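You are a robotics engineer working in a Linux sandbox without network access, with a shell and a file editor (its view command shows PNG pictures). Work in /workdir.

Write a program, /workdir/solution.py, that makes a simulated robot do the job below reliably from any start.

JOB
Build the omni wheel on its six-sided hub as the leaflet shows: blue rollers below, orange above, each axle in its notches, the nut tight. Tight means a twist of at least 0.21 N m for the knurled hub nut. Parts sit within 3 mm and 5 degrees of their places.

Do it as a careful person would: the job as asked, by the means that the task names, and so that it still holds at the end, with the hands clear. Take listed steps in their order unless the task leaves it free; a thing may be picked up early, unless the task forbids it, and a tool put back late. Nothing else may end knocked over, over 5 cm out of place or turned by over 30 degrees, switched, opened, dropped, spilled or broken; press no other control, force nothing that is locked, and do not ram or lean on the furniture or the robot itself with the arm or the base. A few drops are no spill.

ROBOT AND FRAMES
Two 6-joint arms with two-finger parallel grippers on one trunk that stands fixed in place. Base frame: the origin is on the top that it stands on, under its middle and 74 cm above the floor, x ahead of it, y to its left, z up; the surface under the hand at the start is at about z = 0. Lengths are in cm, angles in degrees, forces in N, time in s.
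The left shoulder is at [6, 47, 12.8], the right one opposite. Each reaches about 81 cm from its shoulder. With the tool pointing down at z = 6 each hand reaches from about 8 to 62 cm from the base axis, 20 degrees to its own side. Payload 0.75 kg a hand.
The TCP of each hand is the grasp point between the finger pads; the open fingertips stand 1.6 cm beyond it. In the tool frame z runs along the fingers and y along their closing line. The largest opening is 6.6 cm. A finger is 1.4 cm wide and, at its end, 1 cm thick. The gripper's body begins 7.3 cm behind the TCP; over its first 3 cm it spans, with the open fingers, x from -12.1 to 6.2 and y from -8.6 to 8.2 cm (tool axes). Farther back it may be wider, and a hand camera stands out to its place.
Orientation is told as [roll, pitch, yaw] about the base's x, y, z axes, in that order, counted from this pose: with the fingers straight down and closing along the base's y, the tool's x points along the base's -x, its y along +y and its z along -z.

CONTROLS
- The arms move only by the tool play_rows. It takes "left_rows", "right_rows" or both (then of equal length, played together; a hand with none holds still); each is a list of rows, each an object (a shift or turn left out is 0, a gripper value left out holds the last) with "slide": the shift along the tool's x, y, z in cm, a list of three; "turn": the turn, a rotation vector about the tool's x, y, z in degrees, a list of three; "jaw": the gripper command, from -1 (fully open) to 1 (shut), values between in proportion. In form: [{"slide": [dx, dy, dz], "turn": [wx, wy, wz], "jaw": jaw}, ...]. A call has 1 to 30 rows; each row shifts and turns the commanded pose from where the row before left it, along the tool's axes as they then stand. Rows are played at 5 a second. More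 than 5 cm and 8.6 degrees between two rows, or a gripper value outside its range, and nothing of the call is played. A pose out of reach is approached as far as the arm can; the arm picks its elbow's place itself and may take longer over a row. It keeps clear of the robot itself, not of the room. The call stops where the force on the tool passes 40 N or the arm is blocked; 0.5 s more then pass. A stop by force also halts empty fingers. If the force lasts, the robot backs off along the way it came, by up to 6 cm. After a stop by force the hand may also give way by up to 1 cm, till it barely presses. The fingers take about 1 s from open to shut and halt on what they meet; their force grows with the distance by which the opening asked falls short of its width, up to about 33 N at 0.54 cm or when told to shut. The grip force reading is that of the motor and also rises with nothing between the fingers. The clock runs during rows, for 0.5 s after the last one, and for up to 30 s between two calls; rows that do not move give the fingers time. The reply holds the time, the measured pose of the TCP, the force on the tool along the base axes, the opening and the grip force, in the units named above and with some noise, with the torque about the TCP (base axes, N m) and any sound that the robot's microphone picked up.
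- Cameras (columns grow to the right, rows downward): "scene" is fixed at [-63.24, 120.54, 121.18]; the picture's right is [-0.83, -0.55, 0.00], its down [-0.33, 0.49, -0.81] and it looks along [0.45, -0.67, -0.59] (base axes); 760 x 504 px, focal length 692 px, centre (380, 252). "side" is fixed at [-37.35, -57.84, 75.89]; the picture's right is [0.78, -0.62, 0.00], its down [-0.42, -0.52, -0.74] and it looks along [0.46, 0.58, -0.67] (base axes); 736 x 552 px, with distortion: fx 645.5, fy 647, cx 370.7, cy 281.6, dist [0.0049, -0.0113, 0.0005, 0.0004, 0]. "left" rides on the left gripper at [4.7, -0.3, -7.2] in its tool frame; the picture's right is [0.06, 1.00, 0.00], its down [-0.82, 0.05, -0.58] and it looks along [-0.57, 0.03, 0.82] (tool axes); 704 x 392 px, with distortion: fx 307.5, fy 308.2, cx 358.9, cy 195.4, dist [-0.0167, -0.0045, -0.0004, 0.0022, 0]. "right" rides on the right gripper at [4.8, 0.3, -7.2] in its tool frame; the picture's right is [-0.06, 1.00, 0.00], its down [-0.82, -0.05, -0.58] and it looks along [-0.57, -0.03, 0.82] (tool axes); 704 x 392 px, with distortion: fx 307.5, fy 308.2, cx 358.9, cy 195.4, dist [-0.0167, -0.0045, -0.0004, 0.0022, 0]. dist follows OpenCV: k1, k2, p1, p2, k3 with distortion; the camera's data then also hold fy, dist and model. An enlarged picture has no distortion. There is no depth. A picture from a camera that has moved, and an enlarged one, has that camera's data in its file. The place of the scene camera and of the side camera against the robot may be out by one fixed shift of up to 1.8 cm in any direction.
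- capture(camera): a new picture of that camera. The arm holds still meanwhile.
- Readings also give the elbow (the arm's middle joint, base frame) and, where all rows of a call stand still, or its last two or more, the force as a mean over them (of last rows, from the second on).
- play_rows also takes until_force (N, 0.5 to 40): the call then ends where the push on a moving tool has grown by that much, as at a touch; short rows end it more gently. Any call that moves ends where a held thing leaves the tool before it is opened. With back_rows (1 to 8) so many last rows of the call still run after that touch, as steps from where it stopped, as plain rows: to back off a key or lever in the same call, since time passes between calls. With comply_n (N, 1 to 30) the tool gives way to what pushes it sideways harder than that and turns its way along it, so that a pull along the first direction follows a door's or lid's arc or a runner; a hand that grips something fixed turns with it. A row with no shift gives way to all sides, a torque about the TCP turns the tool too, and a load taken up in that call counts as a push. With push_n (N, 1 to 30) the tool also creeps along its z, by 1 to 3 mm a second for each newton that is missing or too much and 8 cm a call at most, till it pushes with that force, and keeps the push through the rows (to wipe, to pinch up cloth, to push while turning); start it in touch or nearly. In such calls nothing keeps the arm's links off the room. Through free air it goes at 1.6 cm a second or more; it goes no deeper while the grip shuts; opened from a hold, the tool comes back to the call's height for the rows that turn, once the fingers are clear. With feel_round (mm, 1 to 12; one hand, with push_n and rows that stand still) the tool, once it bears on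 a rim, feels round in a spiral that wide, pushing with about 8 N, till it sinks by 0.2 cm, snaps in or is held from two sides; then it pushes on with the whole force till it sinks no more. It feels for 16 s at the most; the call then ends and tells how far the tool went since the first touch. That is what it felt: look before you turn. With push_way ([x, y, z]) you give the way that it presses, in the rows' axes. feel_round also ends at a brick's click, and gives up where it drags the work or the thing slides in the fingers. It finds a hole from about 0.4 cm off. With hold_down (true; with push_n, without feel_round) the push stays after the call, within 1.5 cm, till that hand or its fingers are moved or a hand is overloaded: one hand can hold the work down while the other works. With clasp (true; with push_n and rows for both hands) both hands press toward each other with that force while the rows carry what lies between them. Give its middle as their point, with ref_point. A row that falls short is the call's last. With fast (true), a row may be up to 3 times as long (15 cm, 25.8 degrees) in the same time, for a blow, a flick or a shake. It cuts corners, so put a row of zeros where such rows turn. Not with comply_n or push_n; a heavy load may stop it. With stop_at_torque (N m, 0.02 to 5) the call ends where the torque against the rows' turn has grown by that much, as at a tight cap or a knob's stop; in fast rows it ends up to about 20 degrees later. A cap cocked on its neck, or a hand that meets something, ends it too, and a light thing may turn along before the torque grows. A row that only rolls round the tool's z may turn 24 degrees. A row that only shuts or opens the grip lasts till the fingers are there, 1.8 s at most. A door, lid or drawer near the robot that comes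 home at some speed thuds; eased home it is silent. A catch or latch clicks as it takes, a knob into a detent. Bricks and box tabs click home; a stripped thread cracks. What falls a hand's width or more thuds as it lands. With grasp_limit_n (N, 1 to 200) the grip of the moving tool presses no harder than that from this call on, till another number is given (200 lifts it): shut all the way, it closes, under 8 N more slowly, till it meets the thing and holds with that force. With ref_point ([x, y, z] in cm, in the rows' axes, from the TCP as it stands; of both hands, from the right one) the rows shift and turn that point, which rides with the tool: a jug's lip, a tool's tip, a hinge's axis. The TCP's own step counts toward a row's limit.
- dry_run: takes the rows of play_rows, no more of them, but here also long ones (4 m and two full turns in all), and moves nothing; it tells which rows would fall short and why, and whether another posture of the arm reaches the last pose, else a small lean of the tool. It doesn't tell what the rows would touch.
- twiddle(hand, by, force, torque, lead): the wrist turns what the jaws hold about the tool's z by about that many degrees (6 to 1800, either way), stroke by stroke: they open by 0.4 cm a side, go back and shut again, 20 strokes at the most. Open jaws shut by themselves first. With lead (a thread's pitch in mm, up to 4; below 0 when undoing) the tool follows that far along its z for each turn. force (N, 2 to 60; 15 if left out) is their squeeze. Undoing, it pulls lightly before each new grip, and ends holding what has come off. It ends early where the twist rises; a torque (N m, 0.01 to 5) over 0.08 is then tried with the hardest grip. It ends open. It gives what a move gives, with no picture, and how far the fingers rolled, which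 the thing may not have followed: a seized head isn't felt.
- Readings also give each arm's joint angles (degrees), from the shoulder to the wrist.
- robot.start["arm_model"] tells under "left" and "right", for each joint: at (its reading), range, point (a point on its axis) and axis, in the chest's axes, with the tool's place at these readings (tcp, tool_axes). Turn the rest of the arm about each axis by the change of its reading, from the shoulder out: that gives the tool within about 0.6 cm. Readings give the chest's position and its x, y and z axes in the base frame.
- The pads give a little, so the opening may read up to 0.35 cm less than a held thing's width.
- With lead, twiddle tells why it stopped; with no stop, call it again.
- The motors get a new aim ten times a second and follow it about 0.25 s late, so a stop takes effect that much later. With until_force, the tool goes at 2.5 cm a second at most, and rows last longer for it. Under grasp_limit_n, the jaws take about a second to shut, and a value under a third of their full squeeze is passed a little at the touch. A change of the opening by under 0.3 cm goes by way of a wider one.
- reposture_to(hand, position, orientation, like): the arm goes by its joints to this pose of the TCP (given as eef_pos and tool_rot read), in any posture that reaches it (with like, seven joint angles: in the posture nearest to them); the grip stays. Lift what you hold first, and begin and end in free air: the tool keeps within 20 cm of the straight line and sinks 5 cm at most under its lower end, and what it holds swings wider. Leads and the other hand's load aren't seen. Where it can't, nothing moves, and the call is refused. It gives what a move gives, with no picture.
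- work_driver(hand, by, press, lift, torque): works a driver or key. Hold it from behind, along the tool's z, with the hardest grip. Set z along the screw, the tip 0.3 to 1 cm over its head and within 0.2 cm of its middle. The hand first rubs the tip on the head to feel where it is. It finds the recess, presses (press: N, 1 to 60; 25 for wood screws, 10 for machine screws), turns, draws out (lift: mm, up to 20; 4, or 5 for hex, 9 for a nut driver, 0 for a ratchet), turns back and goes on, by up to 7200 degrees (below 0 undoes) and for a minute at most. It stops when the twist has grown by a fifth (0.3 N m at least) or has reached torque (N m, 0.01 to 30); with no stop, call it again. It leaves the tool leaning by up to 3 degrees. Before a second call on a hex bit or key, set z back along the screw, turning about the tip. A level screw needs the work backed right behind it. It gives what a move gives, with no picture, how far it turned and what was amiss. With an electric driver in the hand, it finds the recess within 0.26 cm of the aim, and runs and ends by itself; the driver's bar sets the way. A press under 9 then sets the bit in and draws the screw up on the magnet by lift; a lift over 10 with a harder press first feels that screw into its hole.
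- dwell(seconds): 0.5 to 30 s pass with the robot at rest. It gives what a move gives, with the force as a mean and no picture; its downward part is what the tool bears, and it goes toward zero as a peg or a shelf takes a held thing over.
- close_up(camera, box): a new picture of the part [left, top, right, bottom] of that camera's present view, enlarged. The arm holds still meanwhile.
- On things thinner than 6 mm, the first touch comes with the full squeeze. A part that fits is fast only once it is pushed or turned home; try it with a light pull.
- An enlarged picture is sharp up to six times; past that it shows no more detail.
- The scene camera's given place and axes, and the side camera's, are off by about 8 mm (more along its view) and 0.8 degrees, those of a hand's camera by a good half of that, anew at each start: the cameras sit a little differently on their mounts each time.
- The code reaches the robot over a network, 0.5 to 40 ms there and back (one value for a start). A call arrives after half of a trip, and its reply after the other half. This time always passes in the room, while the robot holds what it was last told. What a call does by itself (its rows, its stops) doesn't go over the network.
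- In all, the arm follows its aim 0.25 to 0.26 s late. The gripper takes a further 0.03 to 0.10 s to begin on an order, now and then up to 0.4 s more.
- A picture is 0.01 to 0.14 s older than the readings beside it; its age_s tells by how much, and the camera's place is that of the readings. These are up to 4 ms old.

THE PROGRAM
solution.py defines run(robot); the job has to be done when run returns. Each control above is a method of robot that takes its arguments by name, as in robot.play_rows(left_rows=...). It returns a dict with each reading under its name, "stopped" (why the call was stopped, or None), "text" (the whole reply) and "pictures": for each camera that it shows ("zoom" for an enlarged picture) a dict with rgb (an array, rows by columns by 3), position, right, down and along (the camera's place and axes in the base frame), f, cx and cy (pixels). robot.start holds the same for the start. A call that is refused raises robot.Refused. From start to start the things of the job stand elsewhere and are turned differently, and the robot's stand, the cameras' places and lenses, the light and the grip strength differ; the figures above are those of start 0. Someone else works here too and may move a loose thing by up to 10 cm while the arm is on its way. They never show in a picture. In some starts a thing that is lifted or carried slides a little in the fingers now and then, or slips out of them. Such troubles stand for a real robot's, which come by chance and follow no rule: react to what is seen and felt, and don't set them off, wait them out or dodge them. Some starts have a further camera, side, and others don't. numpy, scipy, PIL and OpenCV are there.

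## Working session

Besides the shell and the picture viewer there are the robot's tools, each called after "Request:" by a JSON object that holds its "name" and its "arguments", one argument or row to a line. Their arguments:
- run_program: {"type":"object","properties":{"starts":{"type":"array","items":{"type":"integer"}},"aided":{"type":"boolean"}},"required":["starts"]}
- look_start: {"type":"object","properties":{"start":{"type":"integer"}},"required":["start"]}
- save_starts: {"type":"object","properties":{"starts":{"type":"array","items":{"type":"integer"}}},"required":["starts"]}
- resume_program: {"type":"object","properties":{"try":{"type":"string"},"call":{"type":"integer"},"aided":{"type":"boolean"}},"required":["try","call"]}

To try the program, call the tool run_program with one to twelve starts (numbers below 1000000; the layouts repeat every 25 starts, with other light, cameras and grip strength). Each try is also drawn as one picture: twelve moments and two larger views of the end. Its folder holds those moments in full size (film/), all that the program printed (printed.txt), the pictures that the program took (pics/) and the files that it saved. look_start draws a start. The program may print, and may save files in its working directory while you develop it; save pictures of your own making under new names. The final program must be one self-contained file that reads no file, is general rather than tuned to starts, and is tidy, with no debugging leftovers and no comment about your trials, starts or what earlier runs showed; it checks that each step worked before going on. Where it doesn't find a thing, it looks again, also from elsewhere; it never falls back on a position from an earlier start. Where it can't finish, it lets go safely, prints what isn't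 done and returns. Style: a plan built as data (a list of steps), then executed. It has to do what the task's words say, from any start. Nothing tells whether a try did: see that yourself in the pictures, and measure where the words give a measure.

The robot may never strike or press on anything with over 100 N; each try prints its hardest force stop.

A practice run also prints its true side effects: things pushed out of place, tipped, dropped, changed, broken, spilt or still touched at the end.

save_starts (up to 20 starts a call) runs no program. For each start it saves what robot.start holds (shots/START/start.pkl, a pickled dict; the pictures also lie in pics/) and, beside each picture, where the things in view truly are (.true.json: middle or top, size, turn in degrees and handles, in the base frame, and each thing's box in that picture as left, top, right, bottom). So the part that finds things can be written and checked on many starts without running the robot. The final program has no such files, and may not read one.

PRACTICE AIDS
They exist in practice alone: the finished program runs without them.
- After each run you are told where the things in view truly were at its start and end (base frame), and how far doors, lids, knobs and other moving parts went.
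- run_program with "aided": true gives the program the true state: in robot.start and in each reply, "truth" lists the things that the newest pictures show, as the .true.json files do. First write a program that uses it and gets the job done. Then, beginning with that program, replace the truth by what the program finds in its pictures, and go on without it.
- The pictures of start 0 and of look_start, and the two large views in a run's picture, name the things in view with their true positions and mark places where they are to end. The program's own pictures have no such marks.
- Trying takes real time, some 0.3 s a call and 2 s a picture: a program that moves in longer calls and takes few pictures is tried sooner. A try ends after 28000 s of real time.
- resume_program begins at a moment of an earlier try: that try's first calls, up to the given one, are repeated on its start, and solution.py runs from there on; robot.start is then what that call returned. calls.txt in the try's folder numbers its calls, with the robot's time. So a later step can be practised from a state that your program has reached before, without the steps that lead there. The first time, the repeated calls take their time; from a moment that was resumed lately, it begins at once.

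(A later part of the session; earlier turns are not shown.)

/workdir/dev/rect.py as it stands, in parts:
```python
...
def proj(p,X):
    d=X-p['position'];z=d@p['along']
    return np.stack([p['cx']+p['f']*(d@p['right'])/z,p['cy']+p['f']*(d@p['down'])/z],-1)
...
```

View /workdir/v/a.png

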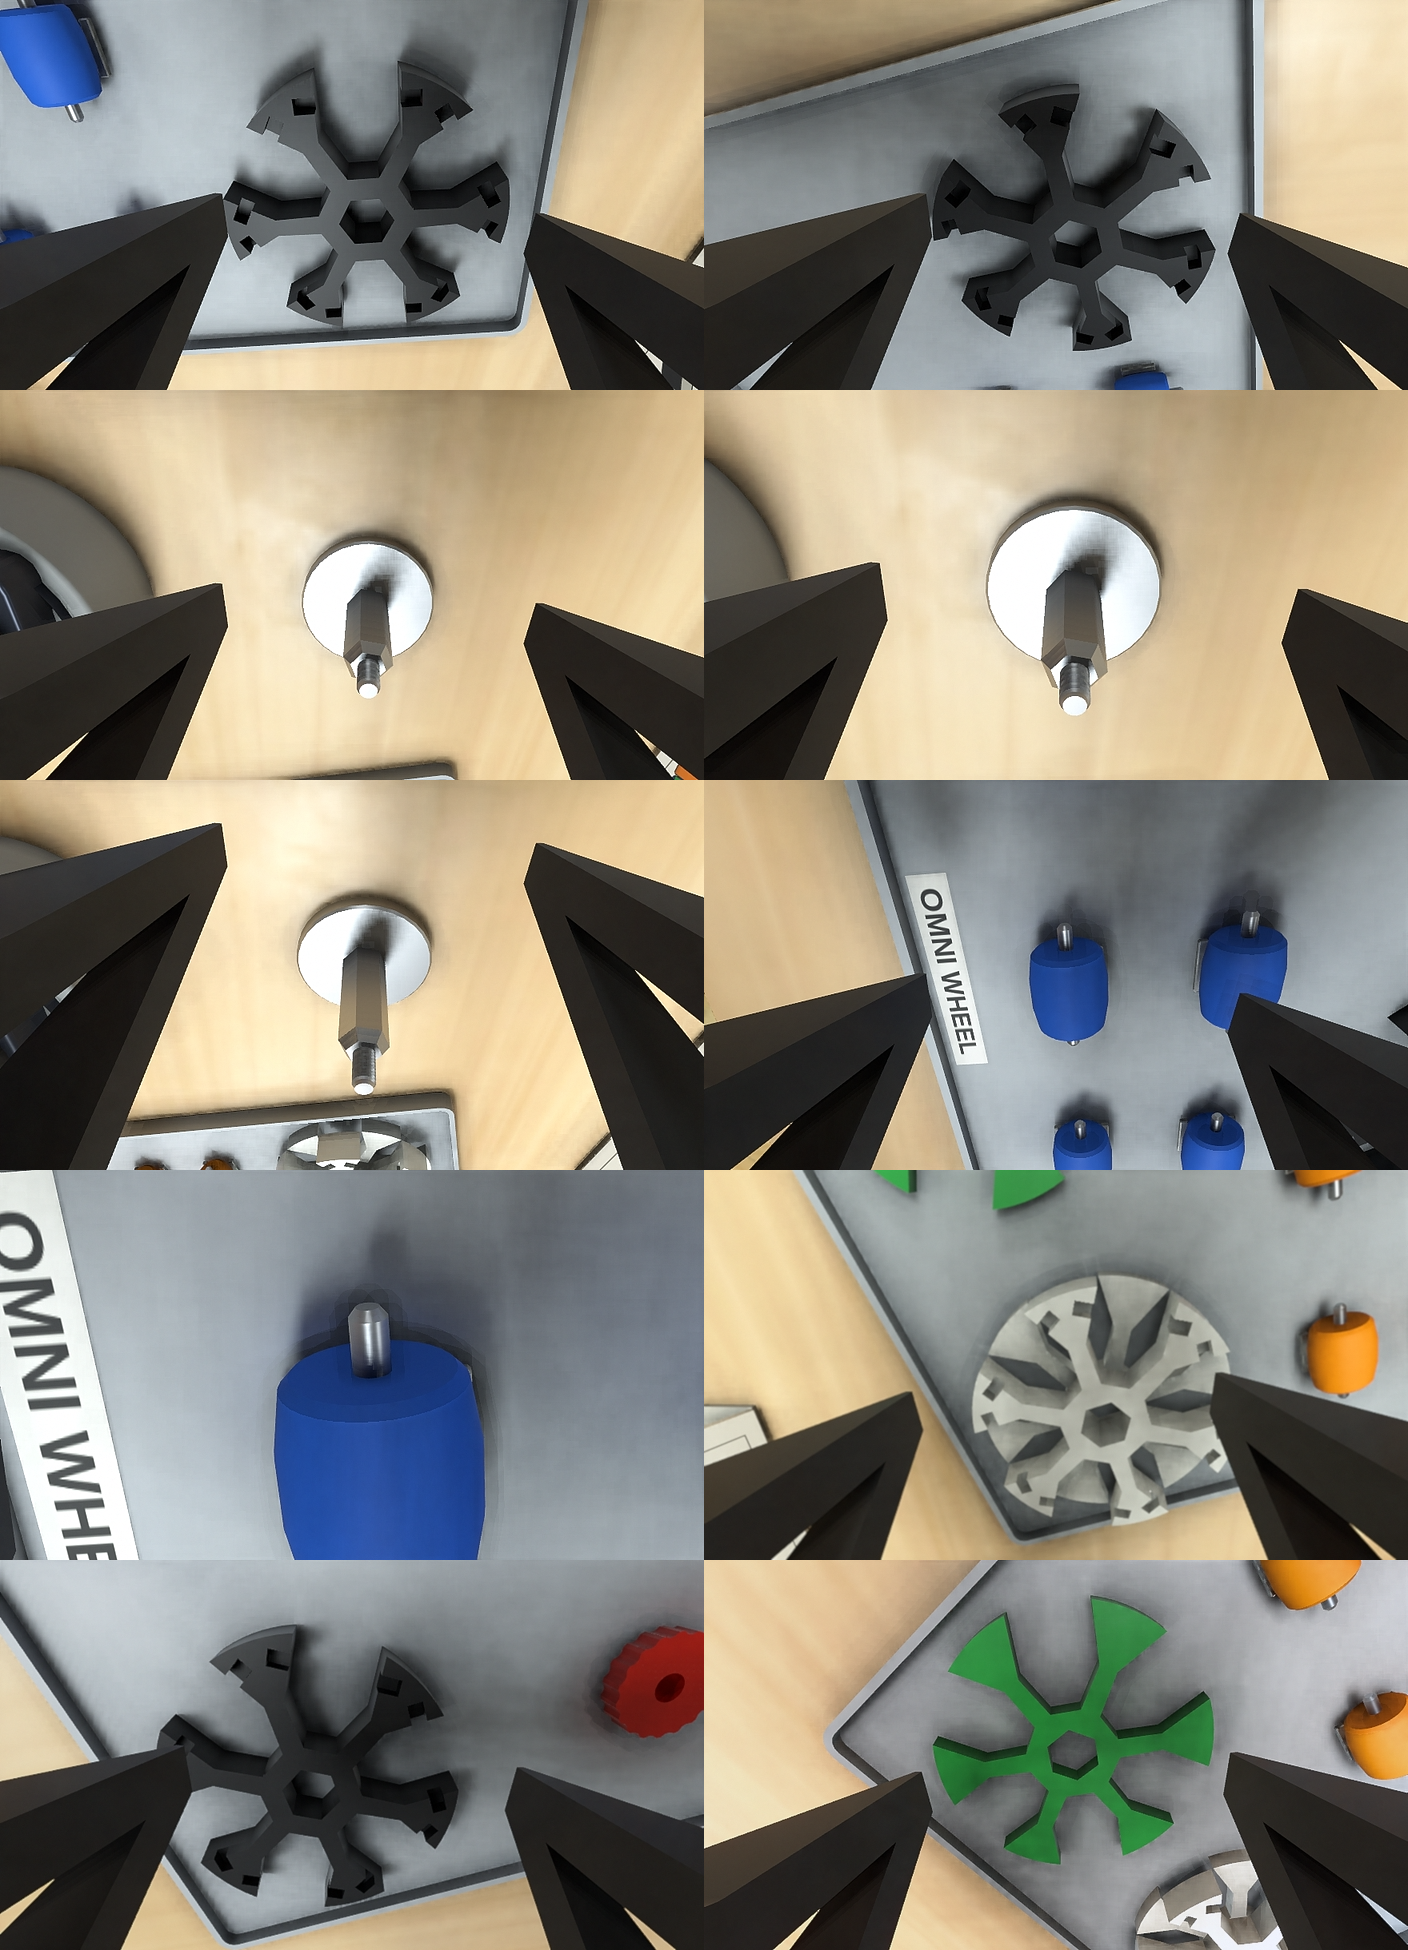

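```bash
cd /workdir; mkdir -p src; cat > src/a_geom.py <<'E'
import cv2
import numpy as np
from scipy.spatial.transform import Rotation

cv2.setNumThreads(1)
UP = np.array([0.0, 0.0, 1.0])


# ---------------------------------------------------------------- poses

def unit(v):
    return v / np.maximum(np.linalg.norm(v, axis=-1, keepdims=True), 1e-12)


def turn(vector):
    """Rotation matrix of a rotation vector in degrees."""
    return Rotation.from_rotvec(np.radians(vector)).as_matrix()


def turn_of(matrix):
    return np.degrees(Rotation.from_matrix(matrix).as_rotvec())


def pose(place=(0, 0, 0), axes=None):
    out = np.eye(4)
    out[:3, 3] = place
    if axes is not None:
        out[:3, :3] = axes
    return out


def flat(x=0.0, y=0.0, z=0.0, yaw=0.0):
    return pose((x, y, z), turn([0, 0, yaw]))


def inverse(a):
    return pose(-a[:3, :3].T @ a[:3, 3], a[:3, :3].T)


def carry(a, points):
    return np.asarray(points) @ a[:3, :3].T + a[:3, 3]


def nudged(a, step):
    """The pose shifted by step[:3] and turned about its own origin by step[3:], in the outer axes."""
    return pose(a[:3, 3] + step[:3], turn(step[3:]) @ a[:3, :3])


def gap(a, b):
    """The step that takes pose b to pose a."""
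    return np.r_[a[:3, 3] - b[:3, 3], turn_of(a[:3, :3] @ b[:3, :3].T)]


def yaw_of(a):
    return np.degrees(np.arctan2(a[1, 0], a[0, 0]))


def tilt_of(a):
    return np.degrees(np.arccos(np.clip(a[2, 2], -1, 1)))


def wrap(angle, period=360.0):
    return (angle + period / 2) % period - period / 2


def cross_matrix(v):
    return np.array([[0, -v[2], v[1]], [v[2], 0, -v[0]], [-v[1], v[0], 0]])
E
cat > src/b_shapes.py <<'E'


# ---------------------------------------------------------------- shapes of the parts

def line_samples(a, b, normal, spacing=0.16):
    """Rows of [point, tangent, outward direction] along a straight edge."""
    a, b = np.array(a, float), np.array(b, float)
    count = max(1, int(round(np.linalg.norm(b - a) / spacing)))
    points = a + np.outer((np.arange(count) + 0.5) / count, b - a)
    return np.hstack([points, np.tile(np.r_[unit(b - a), unit(np.array(normal, float))], (count, 1))])


def moved_samples(a, rows):
    return np.hstack([carry(a, rows[:, :3]), rows[:, 3:6] @ a[:3, :3].T, rows[:, 6:] @ a[:3, :3].T])


class Prism:
    """Closed outlines (solid on their left) drawn up from z0 to z1."""
    CELL, HALF = 0.02, 5.3

    def __init__(self, outlines, z0, z1, top=True, foot=True):
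        self.z0, self.z1 = z0, z1
        side = int(2 * self.HALF / self.CELL)
        self.mask = np.zeros((side, side), np.uint8)
        cv2.fillPoly(self.mask, [np.round(((o + self.HALF) / self.CELL - 0.5) * 8).astype(np.int32)
                                 for o in outlines], 1, shift=3)
        rows = []
        for outline in outlines:
            for before, a, b in zip(np.roll(outline, 1, 0), outline, np.roll(outline, -1, 0)):
                out, out_before = (unit(np.array([d[1], -d[0], 0])) for d in (b - a, a - before))
                if top:
                    rows.append(line_samples([*a, z1], [*b, z1], out + UP))
                if foot:
                    rows.append(line_samples([*a, z0], [*b, z0], out + 0.1 * UP, 0.3))
                if out @ out_before < 0.8:
                    rows.append(line_samples([*a, z0], [*a, z1], out + out_before, 0.25))
        self.rows = np.vstack(rows)

    def edges(self, eye):
        return self.rows

    def holds(self, points):
        inside = (points[:, 2] > self.z0) & (points[:, 2] < self.z1)
        cells = np.clip(((points[inside, :2] + self.HALF) / self.CELL).astype(int), 0, len(self.mask) - 1)
        inside[inside] = self.mask[cells[:, 1], cells[:, 0]] > 0
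        return inside


class Lathe:
    """A profile of (z, radius) turned about z; the rings listed show as edges."""

    def __init__(self, profile, rings, bore=0.0, spacing=0.12):
        self.z, self.r = np.array(profile, float).T
        self.bore, self.spacing = bore, spacing
        rows = [np.zeros((0, 9))]
        for z, r, outward, upward in rings:
            angle = np.linspace(0, 2 * np.pi, max(12, int(2 * np.pi * r / spacing)), endpoint=False)
            radial = np.c_[np.cos(angle), np.sin(angle), 0 * angle]
            rows.append(np.hstack([r * radial + z * UP, np.cross(UP, radial), unit(outward * radial + upward * UP)]))
        self.rows = np.vstack(rows)

    def edges(self, eye):
        rows = [self.rows]
        for z0, z1, r0, r1 in zip(self.z, self.z[1:], self.r, self.r[1:]):
            slope = (r1 - r0) / (z1 - z0)
            cosine = (r0 + slope * (eye[2] - z0)) / max(np.hypot(eye[0], eye[1]), 1e-6)
            if abs(cosine) < 1 and z1 - z0 > self.spacing:
                for angle in np.arctan2(eye[1], eye[0]) + np.arccos(cosine) * np.array([-1, 1]):
                    radial = np.array([np.cos(angle), np.sin(angle), 0])
                    rows.append(line_samples(r0 * radial + z0 * UP, r1 * radial + z1 * UP,
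                                             radial - slope * UP, self.spacing))
        return np.vstack(rows)

    def holds(self, points):
        radius = np.hypot(points[:, 0], points[:, 1])
        return (radius < np.interp(points[:, 2], self.z, self.r, left=0, right=0)) & (radius >= self.bore)


class Wire:
    """Bare edges that hide nothing."""

    def __init__(self, rows):
        self.rows = np.vstack(rows)

    def edges(self, eye):
        return self.rows

    def holds(self, points):
        return np.zeros(len(points), bool)


class Group:
    """Shapes at their poses in one frame."""

    def __init__(self, members):
        self.members = [(shape, at, inverse(at)) for shape, at in members]

    def edges(self, eye):
        return np.vstack([moved_samples(at, shape.edges(carry(back, eye))) for shape, at, back in self.members])

    def holds(self, points):
        return np.any([shape.holds(carry(back, points)) for shape, at, back in self.members], axis=0)


def six_times(points):
    return np.vstack([np.array(points) @ turn([0, 0, 60 * k])[:2, :2].T for k in range(6)])


def hexagon(apothem, yaw=0.0):
    """Hexagon with a flat toward the given direction."""
    angle = np.radians(yaw + 30 + 60 * np.arange(6))
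    return apothem / np.cos(np.pi / 6) * np.c_[np.cos(angle), np.sin(angle)]


G = dict(RIM=5.0, BOSS=1.6, BOSSV=0.54, KNEE=2.9, WALL=1.35, ORBIT=4.1, NOTCH=0.23, NOTCHV=1.97, DEPTH=0.5,
         HOLE=0.86, THICK=1.6, THIN=0.82, FLANGE=2.9, SEAT=0.8, POST=0.82, POSTZ=5.2, NECK=0.55, NECKZ=5.6,
         STUD=0.4, TOP=6.9, RR=1.1, RE=0.98, RH=1.2, RC=0.1, AX=0.2, AXH=1.85)


def star_outline(notched):
    """Outline of a six-armed plate with a roller pocket toward +x."""
    g = G
    side = [(g['BOSS'], g['BOSSV']), (g['KNEE'], g['WALL'])]
    if notched:
        side += [(g['ORBIT'] - g['NOTCH'], g['WALL']), (g['ORBIT'] - g['NOTCH'], g['NOTCHV']),
                 (g['ORBIT'] + g['NOTCH'], g['NOTCHV']), (g['ORBIT'] + g['NOTCH'], g['WALL'])]
    corner = np.arcsin(g['WALL'] / g['RIM'])
    arc = [(g['RIM'] * np.cos(a), g['RIM'] * np.sin(a)) for a in np.linspace(corner, np.pi / 3 - corner, 6)]
    other = (np.array(side) * [1, -1])[::-1] @ turn([0, 0, 60])[:2, :2].T
    return six_times(np.vstack([side, arc, other]))


def plate(z0, z1, yaw, notched):
    """A six-armed plate whose pockets stand at yaw from the flats of its hole."""
    hole = hexagon(G['HOLE'], -yaw)[::-1]
    if not notched:
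        return [(Prism([star_outline(False), hole], z0, z1), flat(yaw=yaw))]
    floor = z1 - G['DEPTH']
    return [(Prism([star_outline(False), hole], z0, floor, top=False), flat(yaw=yaw)),
            (Prism([star_outline(True), hole], floor, z1, foot=False), flat(yaw=yaw))]


def hub_shape():
    g = G
    flange = Lathe([(0, g['FLANGE']), (g['SEAT'], g['FLANGE'])],
                   [(g['SEAT'] - 0.04, g['FLANGE'] - 0.03, 1, 1), (0.05, g['FLANGE'], 1, 0)])
    post = Prism([hexagon(g['POST'])], g['SEAT'], g['POSTZ'])
    low, high = hexagon(g['POST']), hexagon(g['NECK'])
    lead = Wire([line_samples([*a, g['POSTZ']], [*b, g['NECKZ']], [*a, 1], 0.1) for a, b in zip(low, high)]
                + [line_samples([*a, g['NECKZ']], [*b, g['NECKZ']], UP, 0.1) for a, b in zip(high, np.roll(high, 1, 0))])
    cone = Lathe([(g['POSTZ'], g['POST'] - 0.02), (g['NECKZ'], g['NECK'] - 0.02)], [], spacing=9)
    stud = Lathe([(g['NECKZ'], g['STUD']), (g['TOP'] - 0.1, g['STUD']), (g['TOP'], g['STUD'] - 0.1)],
                 [(g['TOP'], g['STUD'] - 0.1, 1, 2)])
    return Group([(shape, pose()) for shape in (flange, post, lead, cone, stud)])


def roller_shape():
    """A barrel on its axle, along x."""
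    g = G
    shoulder = g['RH'] - g['RC']
    belly = [(z, g['RR'] - (g['RR'] - g['RE']) * (z / shoulder) ** 2) for z in np.linspace(-shoulder, shoulder, 7)]
    barrel = Lathe([(-g['RH'], g['RE'] - g['RC']), *belly, (g['RH'], g['RE'] - g['RC'])],
                   [(s * g['RH'], g['RE'] - g['RC'], 1, 2 * s) for s in (-1, 1)], spacing=0.08)
    axle = Lathe([(-g['AXH'] + 0.1, g['AX']), (g['AXH'] - 0.1, g['AX'])], [], spacing=0.08)
    along_x = pose(axes=turn([0, 90, 0]))
    return Group([(barrel, along_x), (axle, along_x)])


def build_shapes():
    g = G
    return {
        'hub': hub_shape(),
        'lower carrier': Group(plate(0, g['THICK'], 0, True)),
        'middle carrier': Group(plate(0, g['THIN'], 0, False) + plate(g['THIN'], g['THIN'] + g['THICK'], 30, True)),
        'star cover': Group(plate(0, g['THIN'], 30, False)),
        'roller': roller_shape(),
    }
E
cat > src/c_fit.py <<'E'


# ---------------------------------------------------------------- pictures and edge fitting

class View:
    """An undistorted picture with its lens and the pose that the robot reports for its camera."""

    def __init__(self, picture):
        self.rgb = picture['rgb']
        self.f = picture['f']
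        self.centre = np.array([picture['cx'], picture['cy']]) - 0.5
        axes = np.c_[picture['right'], picture['down'], picture['along']]
        self.reported = pose(picture['position'], Rotation.from_matrix(axes).as_matrix())
        self.tone = cv2.GaussianBlur(np.sqrt(self.rgb.astype(np.float32) + 4) * 16, (0, 0), 0.9)
        self.free = np.zeros(self.rgb.shape[:2], bool)
        self.free[4:-4, 4:-4] = True

    def pixels(self, points):
        return self.centre + self.f * points[..., :2] / np.maximum(points[..., 2:], 0.3)

    def rays(self, pixels):
        slopes = (np.asarray(pixels, float) - self.centre) / self.f
        return np.concatenate([slopes, np.ones_like(slopes[..., :1])], -1)

    def shows(self, pixels):
        height, width = self.free.shape
        u, v = np.clip(np.round(pixels), 0, [width - 1, height - 1]).astype(int).T
        return self.free[v, u]

    def sample(self, pixels, image=None):
        pixels = pixels.astype(np.float32)
        return cv2.remap(self.tone if image is None else image, pixels[..., 0], pixels[..., 1],
                         cv2.INTER_LINEAR, borderMode=cv2.BORDER_REPLICATE)


RAY_STEPS = np.cumsum(np.minimum(0.05 * 1.15 ** np.arange(36), 0.3))


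def visible_edges(view, shape, at, others=()):
    """The edge samples of a shape at a pose in the camera's frame that nothing hides."""
    eye = inverse(at)[:3, 3]
    rows = shape.edges(eye)
    rows = rows[view.shows(view.pixels(carry(at, rows[:, :3])))]
    start = rows[:, :3] + 0.035 * rows[:, 6:]
    way = unit(eye - start)
    keep = np.abs(np.sum(way * rows[:, 3:6], 1)) < 0.97
    for steps in np.split(RAY_STEPS, [3, 12]):
        path = (start[keep, None] + steps[:, None] * way[keep, None]).reshape(-1, 3)
        hit = shape.holds(path)
        for other, other_at in others:
            hit |= other.holds(carry(inverse(other_at) @ at, path))
        keep[keep] = ~hit.reshape(-1, len(steps)).any(1)
    return rows[keep]


def edge_lines(view, rows, at):
    """Camera-frame points of edge samples, their pixels and the edges' normals in the picture."""
    points = carry(at, rows[:, :3])
    pixels = view.pixels(points)
    along = unit(view.pixels(points + 0.01 * rows[:, 3:6] @ at[:3, :3].T) - pixels)
    return points, pixels, np.c_[-along[:, 1], along[:, 0]]


def edge_candidates(view, pixels, normals, reach):
    """Offsets and strengths of the four clearest edges across each sample."""
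    offsets = np.arange(-np.ceil(reach) - 2, np.ceil(reach) + 3)
    across = pixels[:, None] + offsets[:, None] * normals[:, None]
    aside = 1.5 * np.c_[normals[:, 1], -normals[:, 0]][:, None]
    left, middle, right = (view.sample(across + k * aside) for k in (-1, 0, 1))
    profile = (left + middle + right) / 3
    slope = np.linalg.norm(profile[:, 2:] - profile[:, :-2], axis=2) / 2
    skew = np.linalg.norm(right - left, axis=2)[:, 2:-2] / 3
    before, peak, after = slope[:, :-2], slope[:, 1:-1], slope[:, 2:]
    found = (peak > before) & (peak >= after) & (skew < 0.5 * peak + 0.5)
    where = offsets[2:-2] + 0.5 * (before - after) / np.minimum(before - 2 * peak + after, -1e-6)
    strength = np.where(found, peak ** 2 / (peak ** 2 + 9.0), 0)
    best = np.argsort(-strength, 1)[:, :4]
    return np.take_along_axis(np.where(found, where, 0), best, 1), np.take_along_axis(strength, best, 1)


def pixel_rates(view, points, normals):
    """How far each edge moves along its normal in the picture for a shift of its point."""
    return view.f / points[:, 2:] * np.c_[normals, -np.sum(normals * points[:, :2], 1) / points[:, 2]]


def edge_weights(offsets, strengths, width):
    likely = strengths * np.exp(-0.5 * (offsets / width) ** 2)
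    total = likely.sum(1)
    return (likely * offsets).sum(1) / np.maximum(total, 1e-9), total / (total + 0.25)


class Fit:
    """A shape's pose in the camera's frame, how well the picture bears it out, and how surely."""

    def __init__(self, at, score, count, information):
        self.at, self.score, self.count, self.information = at, score, count, information


def fit_shape(view, shape, guess, prior, reach=0.3, others=(), anchor=None):
    """Pull a shape onto the edges of a picture, from up to reach (cm) off; prior holds it near anchor."""
    at, anchor = guess, guess if anchor is None else anchor
    scale = view.f / max(guess[2, 3], 3.0)
    width, information, weights = max(reach * scale / 2, 1.2), np.zeros((6, 6)), np.zeros(1)
    widths = np.r_[np.geomspace(width, 1.2, 2 + int(2 * np.log2(width / 1.2))), 1.2]
    for index, width in enumerate(widths):
        if index in (0, len(widths) // 2, len(widths) - 2):
            rows = visible_edges(view, shape, at, others)
        if len(rows) < 20:
            return Fit(guess, 0.0, 0, np.zeros((6, 6)))
        points, pixels, normals = edge_lines(view, rows, at)
        offsets, strengths = edge_candidates(view, pixels, normals, 2.5 * width)
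        rates = pixel_rates(view, points, normals)
        rates = np.hstack([rates, np.radians(np.cross(points - at[:3, 3], rates))])
        step, noise = np.zeros(6), len(rows) / 40 * max(width / 2, 0.6) ** 2
        for _ in range(4):
            misses, weights = edge_weights(offsets - (rates @ step)[:, None], strengths, width)
            information = (rates * weights[:, None]).T @ rates / noise
            pull = rates.T @ (weights * misses) / noise + prior @ (gap(anchor, at) - step)
            step += np.linalg.solve(information + prior, pull)
        at = nudged(at, step)
    return Fit(at, weights.mean() / 0.8, len(rows), information)


def prior_about(axes, shifts, turns):
    """Information matrix for spreads (cm, degrees) along and about the given axes."""
    out = np.zeros((6, 6))
    out[:3, :3] = axes @ np.diag(1 / np.square(shifts, dtype=float)) @ axes.T
    out[3:, 3:] = axes @ np.diag(1 / np.square(turns, dtype=float)) @ axes.T
    return out


def plan_view(view, camera, height, middle, half, per_cm):
    """The picture laid flat on a level plane: edge directions (doubled angle), and the plane's corner."""
    ticks = np.arange(-int(half * per_cm), int(half * per_cm) + 1) / per_cm
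    ground = np.stack(np.broadcast_arrays(middle[0] + ticks[None], middle[1] + ticks[:, None], height), -1)
    pixels = view.pixels(carry(inverse(camera), ground))
    distance = np.linalg.norm(camera[:3, 3] - [middle[0], middle[1], height])
    smooth = cv2.GaussianBlur(view.tone, (0, 0), max(0.3, 0.4 * view.f / distance / per_cm))
    image = view.sample(pixels, smooth)
    gx, gy = (cv2.Sobel(image, cv2.CV_32F, *order) / 8 for order in ((1, 0), (0, 1)))
    field = np.stack([(gx * gx - gy * gy).sum(2), (2 * gx * gy).sum(2)], -1)
    field /= np.linalg.norm(field, axis=2, keepdims=True) + 25
    field *= view.shows(pixels.reshape(-1, 2)).reshape(pixels.shape[:2])[..., None]
    return cv2.GaussianBlur(field, (0, 0), 0.8), ground[0, 0, :2]


def match_outline(view, camera, rows, height, middle, reach, yaws, per_cm=7.0):
    """Best places (score, x, y, yaw) for level edge samples within reach of a point."""
    radius = int(np.abs(rows[:, :2]).max() * 1.1 * per_cm) + 2
    field, corner = plan_view(view, camera, height, middle, reach + radius / per_cm, per_cm)
    scores = []
    for yaw in yaws:
        turned = moved_samples(flat(yaw=yaw), rows)
        u, v = (np.round(turned[:, :2] * per_cm).astype(int) + radius).T
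        doubled = 2 * np.arctan2(turned[:, 4], turned[:, 3]) + np.pi
        template = np.zeros((2 * radius + 1, 2 * radius + 1, 2), np.float32)
        np.add.at(template, (v, u), np.c_[np.cos(doubled), np.sin(doubled)] / len(rows))
        scores.append(cv2.matchTemplate(field, template, cv2.TM_CCORR))
    scores, found = np.array(scores), []
    for _ in range(3):
        k, v, u = np.unravel_index(scores.argmax(), scores.shape)
        found.append((scores[k, v, u], *(corner + (np.array([u, v]) + radius) / per_cm), yaws[k]))
        scores[:, max(0, v - 7):v + 8, max(0, u - 7):u + 8] = -1
    return found
E
cat > dev/vt.py <<'E'
import sys,pickle,glob,time
exec(''.join(open('/workdir/src/'+f).read() for f in ['a_geom.py','b_shapes.py','c_fit.py']))
from PIL import Image
np.set_printoptions(precision=2,suppress=True,linewidth=170)
def load(f):
    d=pickle.load(open(f,'rb'));v=View(d['pic']);return v,d
def draw(v,items,scale=2):
    im=cv2.resize((255*(v.rgb/255.)**0.7).astype(np.uint8),None,fx=scale,fy=scale,interpolation=cv2.INTER_CUBIC)
    for shape,at,*o in items:
        rows=visible_edges(v,shape,at,*o)
        for p in v.pixels(carry(at,rows[:,:3])):
            cv2.circle(im,tuple(np.round(((p+.5)*scale-.5)*8).astype(int)),8,(255,0,255),-1,cv2.LINE_AA,3)
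    return im
def find_plate(v,shape,top,c,reach=3):
    rows=shape.edges(np.array([0,0,50.]));rows=rows[(abs(rows[:,2]-top)<1e-3)]
    best=None
    for s,x,y,yaw in match_outline(v,v.reported,rows,0.44+top,c,reach,np.arange(0,60,3.))[:1]:
        g=inverse(v.reported)@flat(x,y,0.44,yaw)
        f=fit_shape(v,shape,g,prior_about(np.eye(3),[1]*3,[5]*3),0.4)
        f.s0=s
        if best is None or f.score>best.score: best=f
    return best
E
cat > dev/t1.py <<'E'
from vt import *
S=build_shapes()
ims=[]
for f,name,top,c in [('006_start2/A00','lower carrier',1.6,(20.2,17.3)),('006_start3/A07','lower carrier',1.6,(18.2,21.8)),('006_start2/M00','middle carrier',2.42,(15.4,-16.8)),('006_start3/S01','star cover',.82,(18.3,-27))]:
    v,d=load('/workdir/runs/'+f+'.pkl');t=time.time()
    r=find_plate(v,S[name],top,c);w=v.reported@r.at
    print(f,r.s0,r.score,r.count,w[:3,3],yaw_of(w),w[:3,2],np.sqrt(np.diag(np.linalg.inv(r.information))),time.time()-t)
    ims.append(draw(v,[(S[name],r.at)])[:,250:1150])
Image.fromarray(np.vstack([np.hstack(ims[:2]),np.hstack(ims[2:])])).save('/workdir/v/a.png')
E
cd dev; python3 t1.py
```

```text
006_start2/A00 0.40246364 0.8554185697951479 780 [20.64 18.07  0.  ] 37.60216092930831 [-0.   -0.03  1.  ] [0.01 0.01 0.03 0.29 0.28 0.15] 0.2659001350402832
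006_start3/A07 0.4186021 0.7981134123557356 772 [17.7  20.54  0.59] 39.70562502878522 [-0.    0.03  1.  ] [0.01 0.01 0.03 0.28 0.28 0.15] 0.24568557739257812
006_start2/M00 0.48073286 0.7625894702419163 1137 [ 14.67 -15.9    0.12] 46.643602337902664 [ 0.02 -0.03  1.  ] [0.01 0.01 0.03 0.29 0.28 0.15] 0.26197290420532227
006_start3/S01 0.6706795 0.9316263736885322 592 [ 18.62 -27.31   0.01] 36.172831932652656 [-0.    0.03  1.  ] [0.01 0.01 0.03 0.34 0.32 0.17] 0.23048114776611328
```

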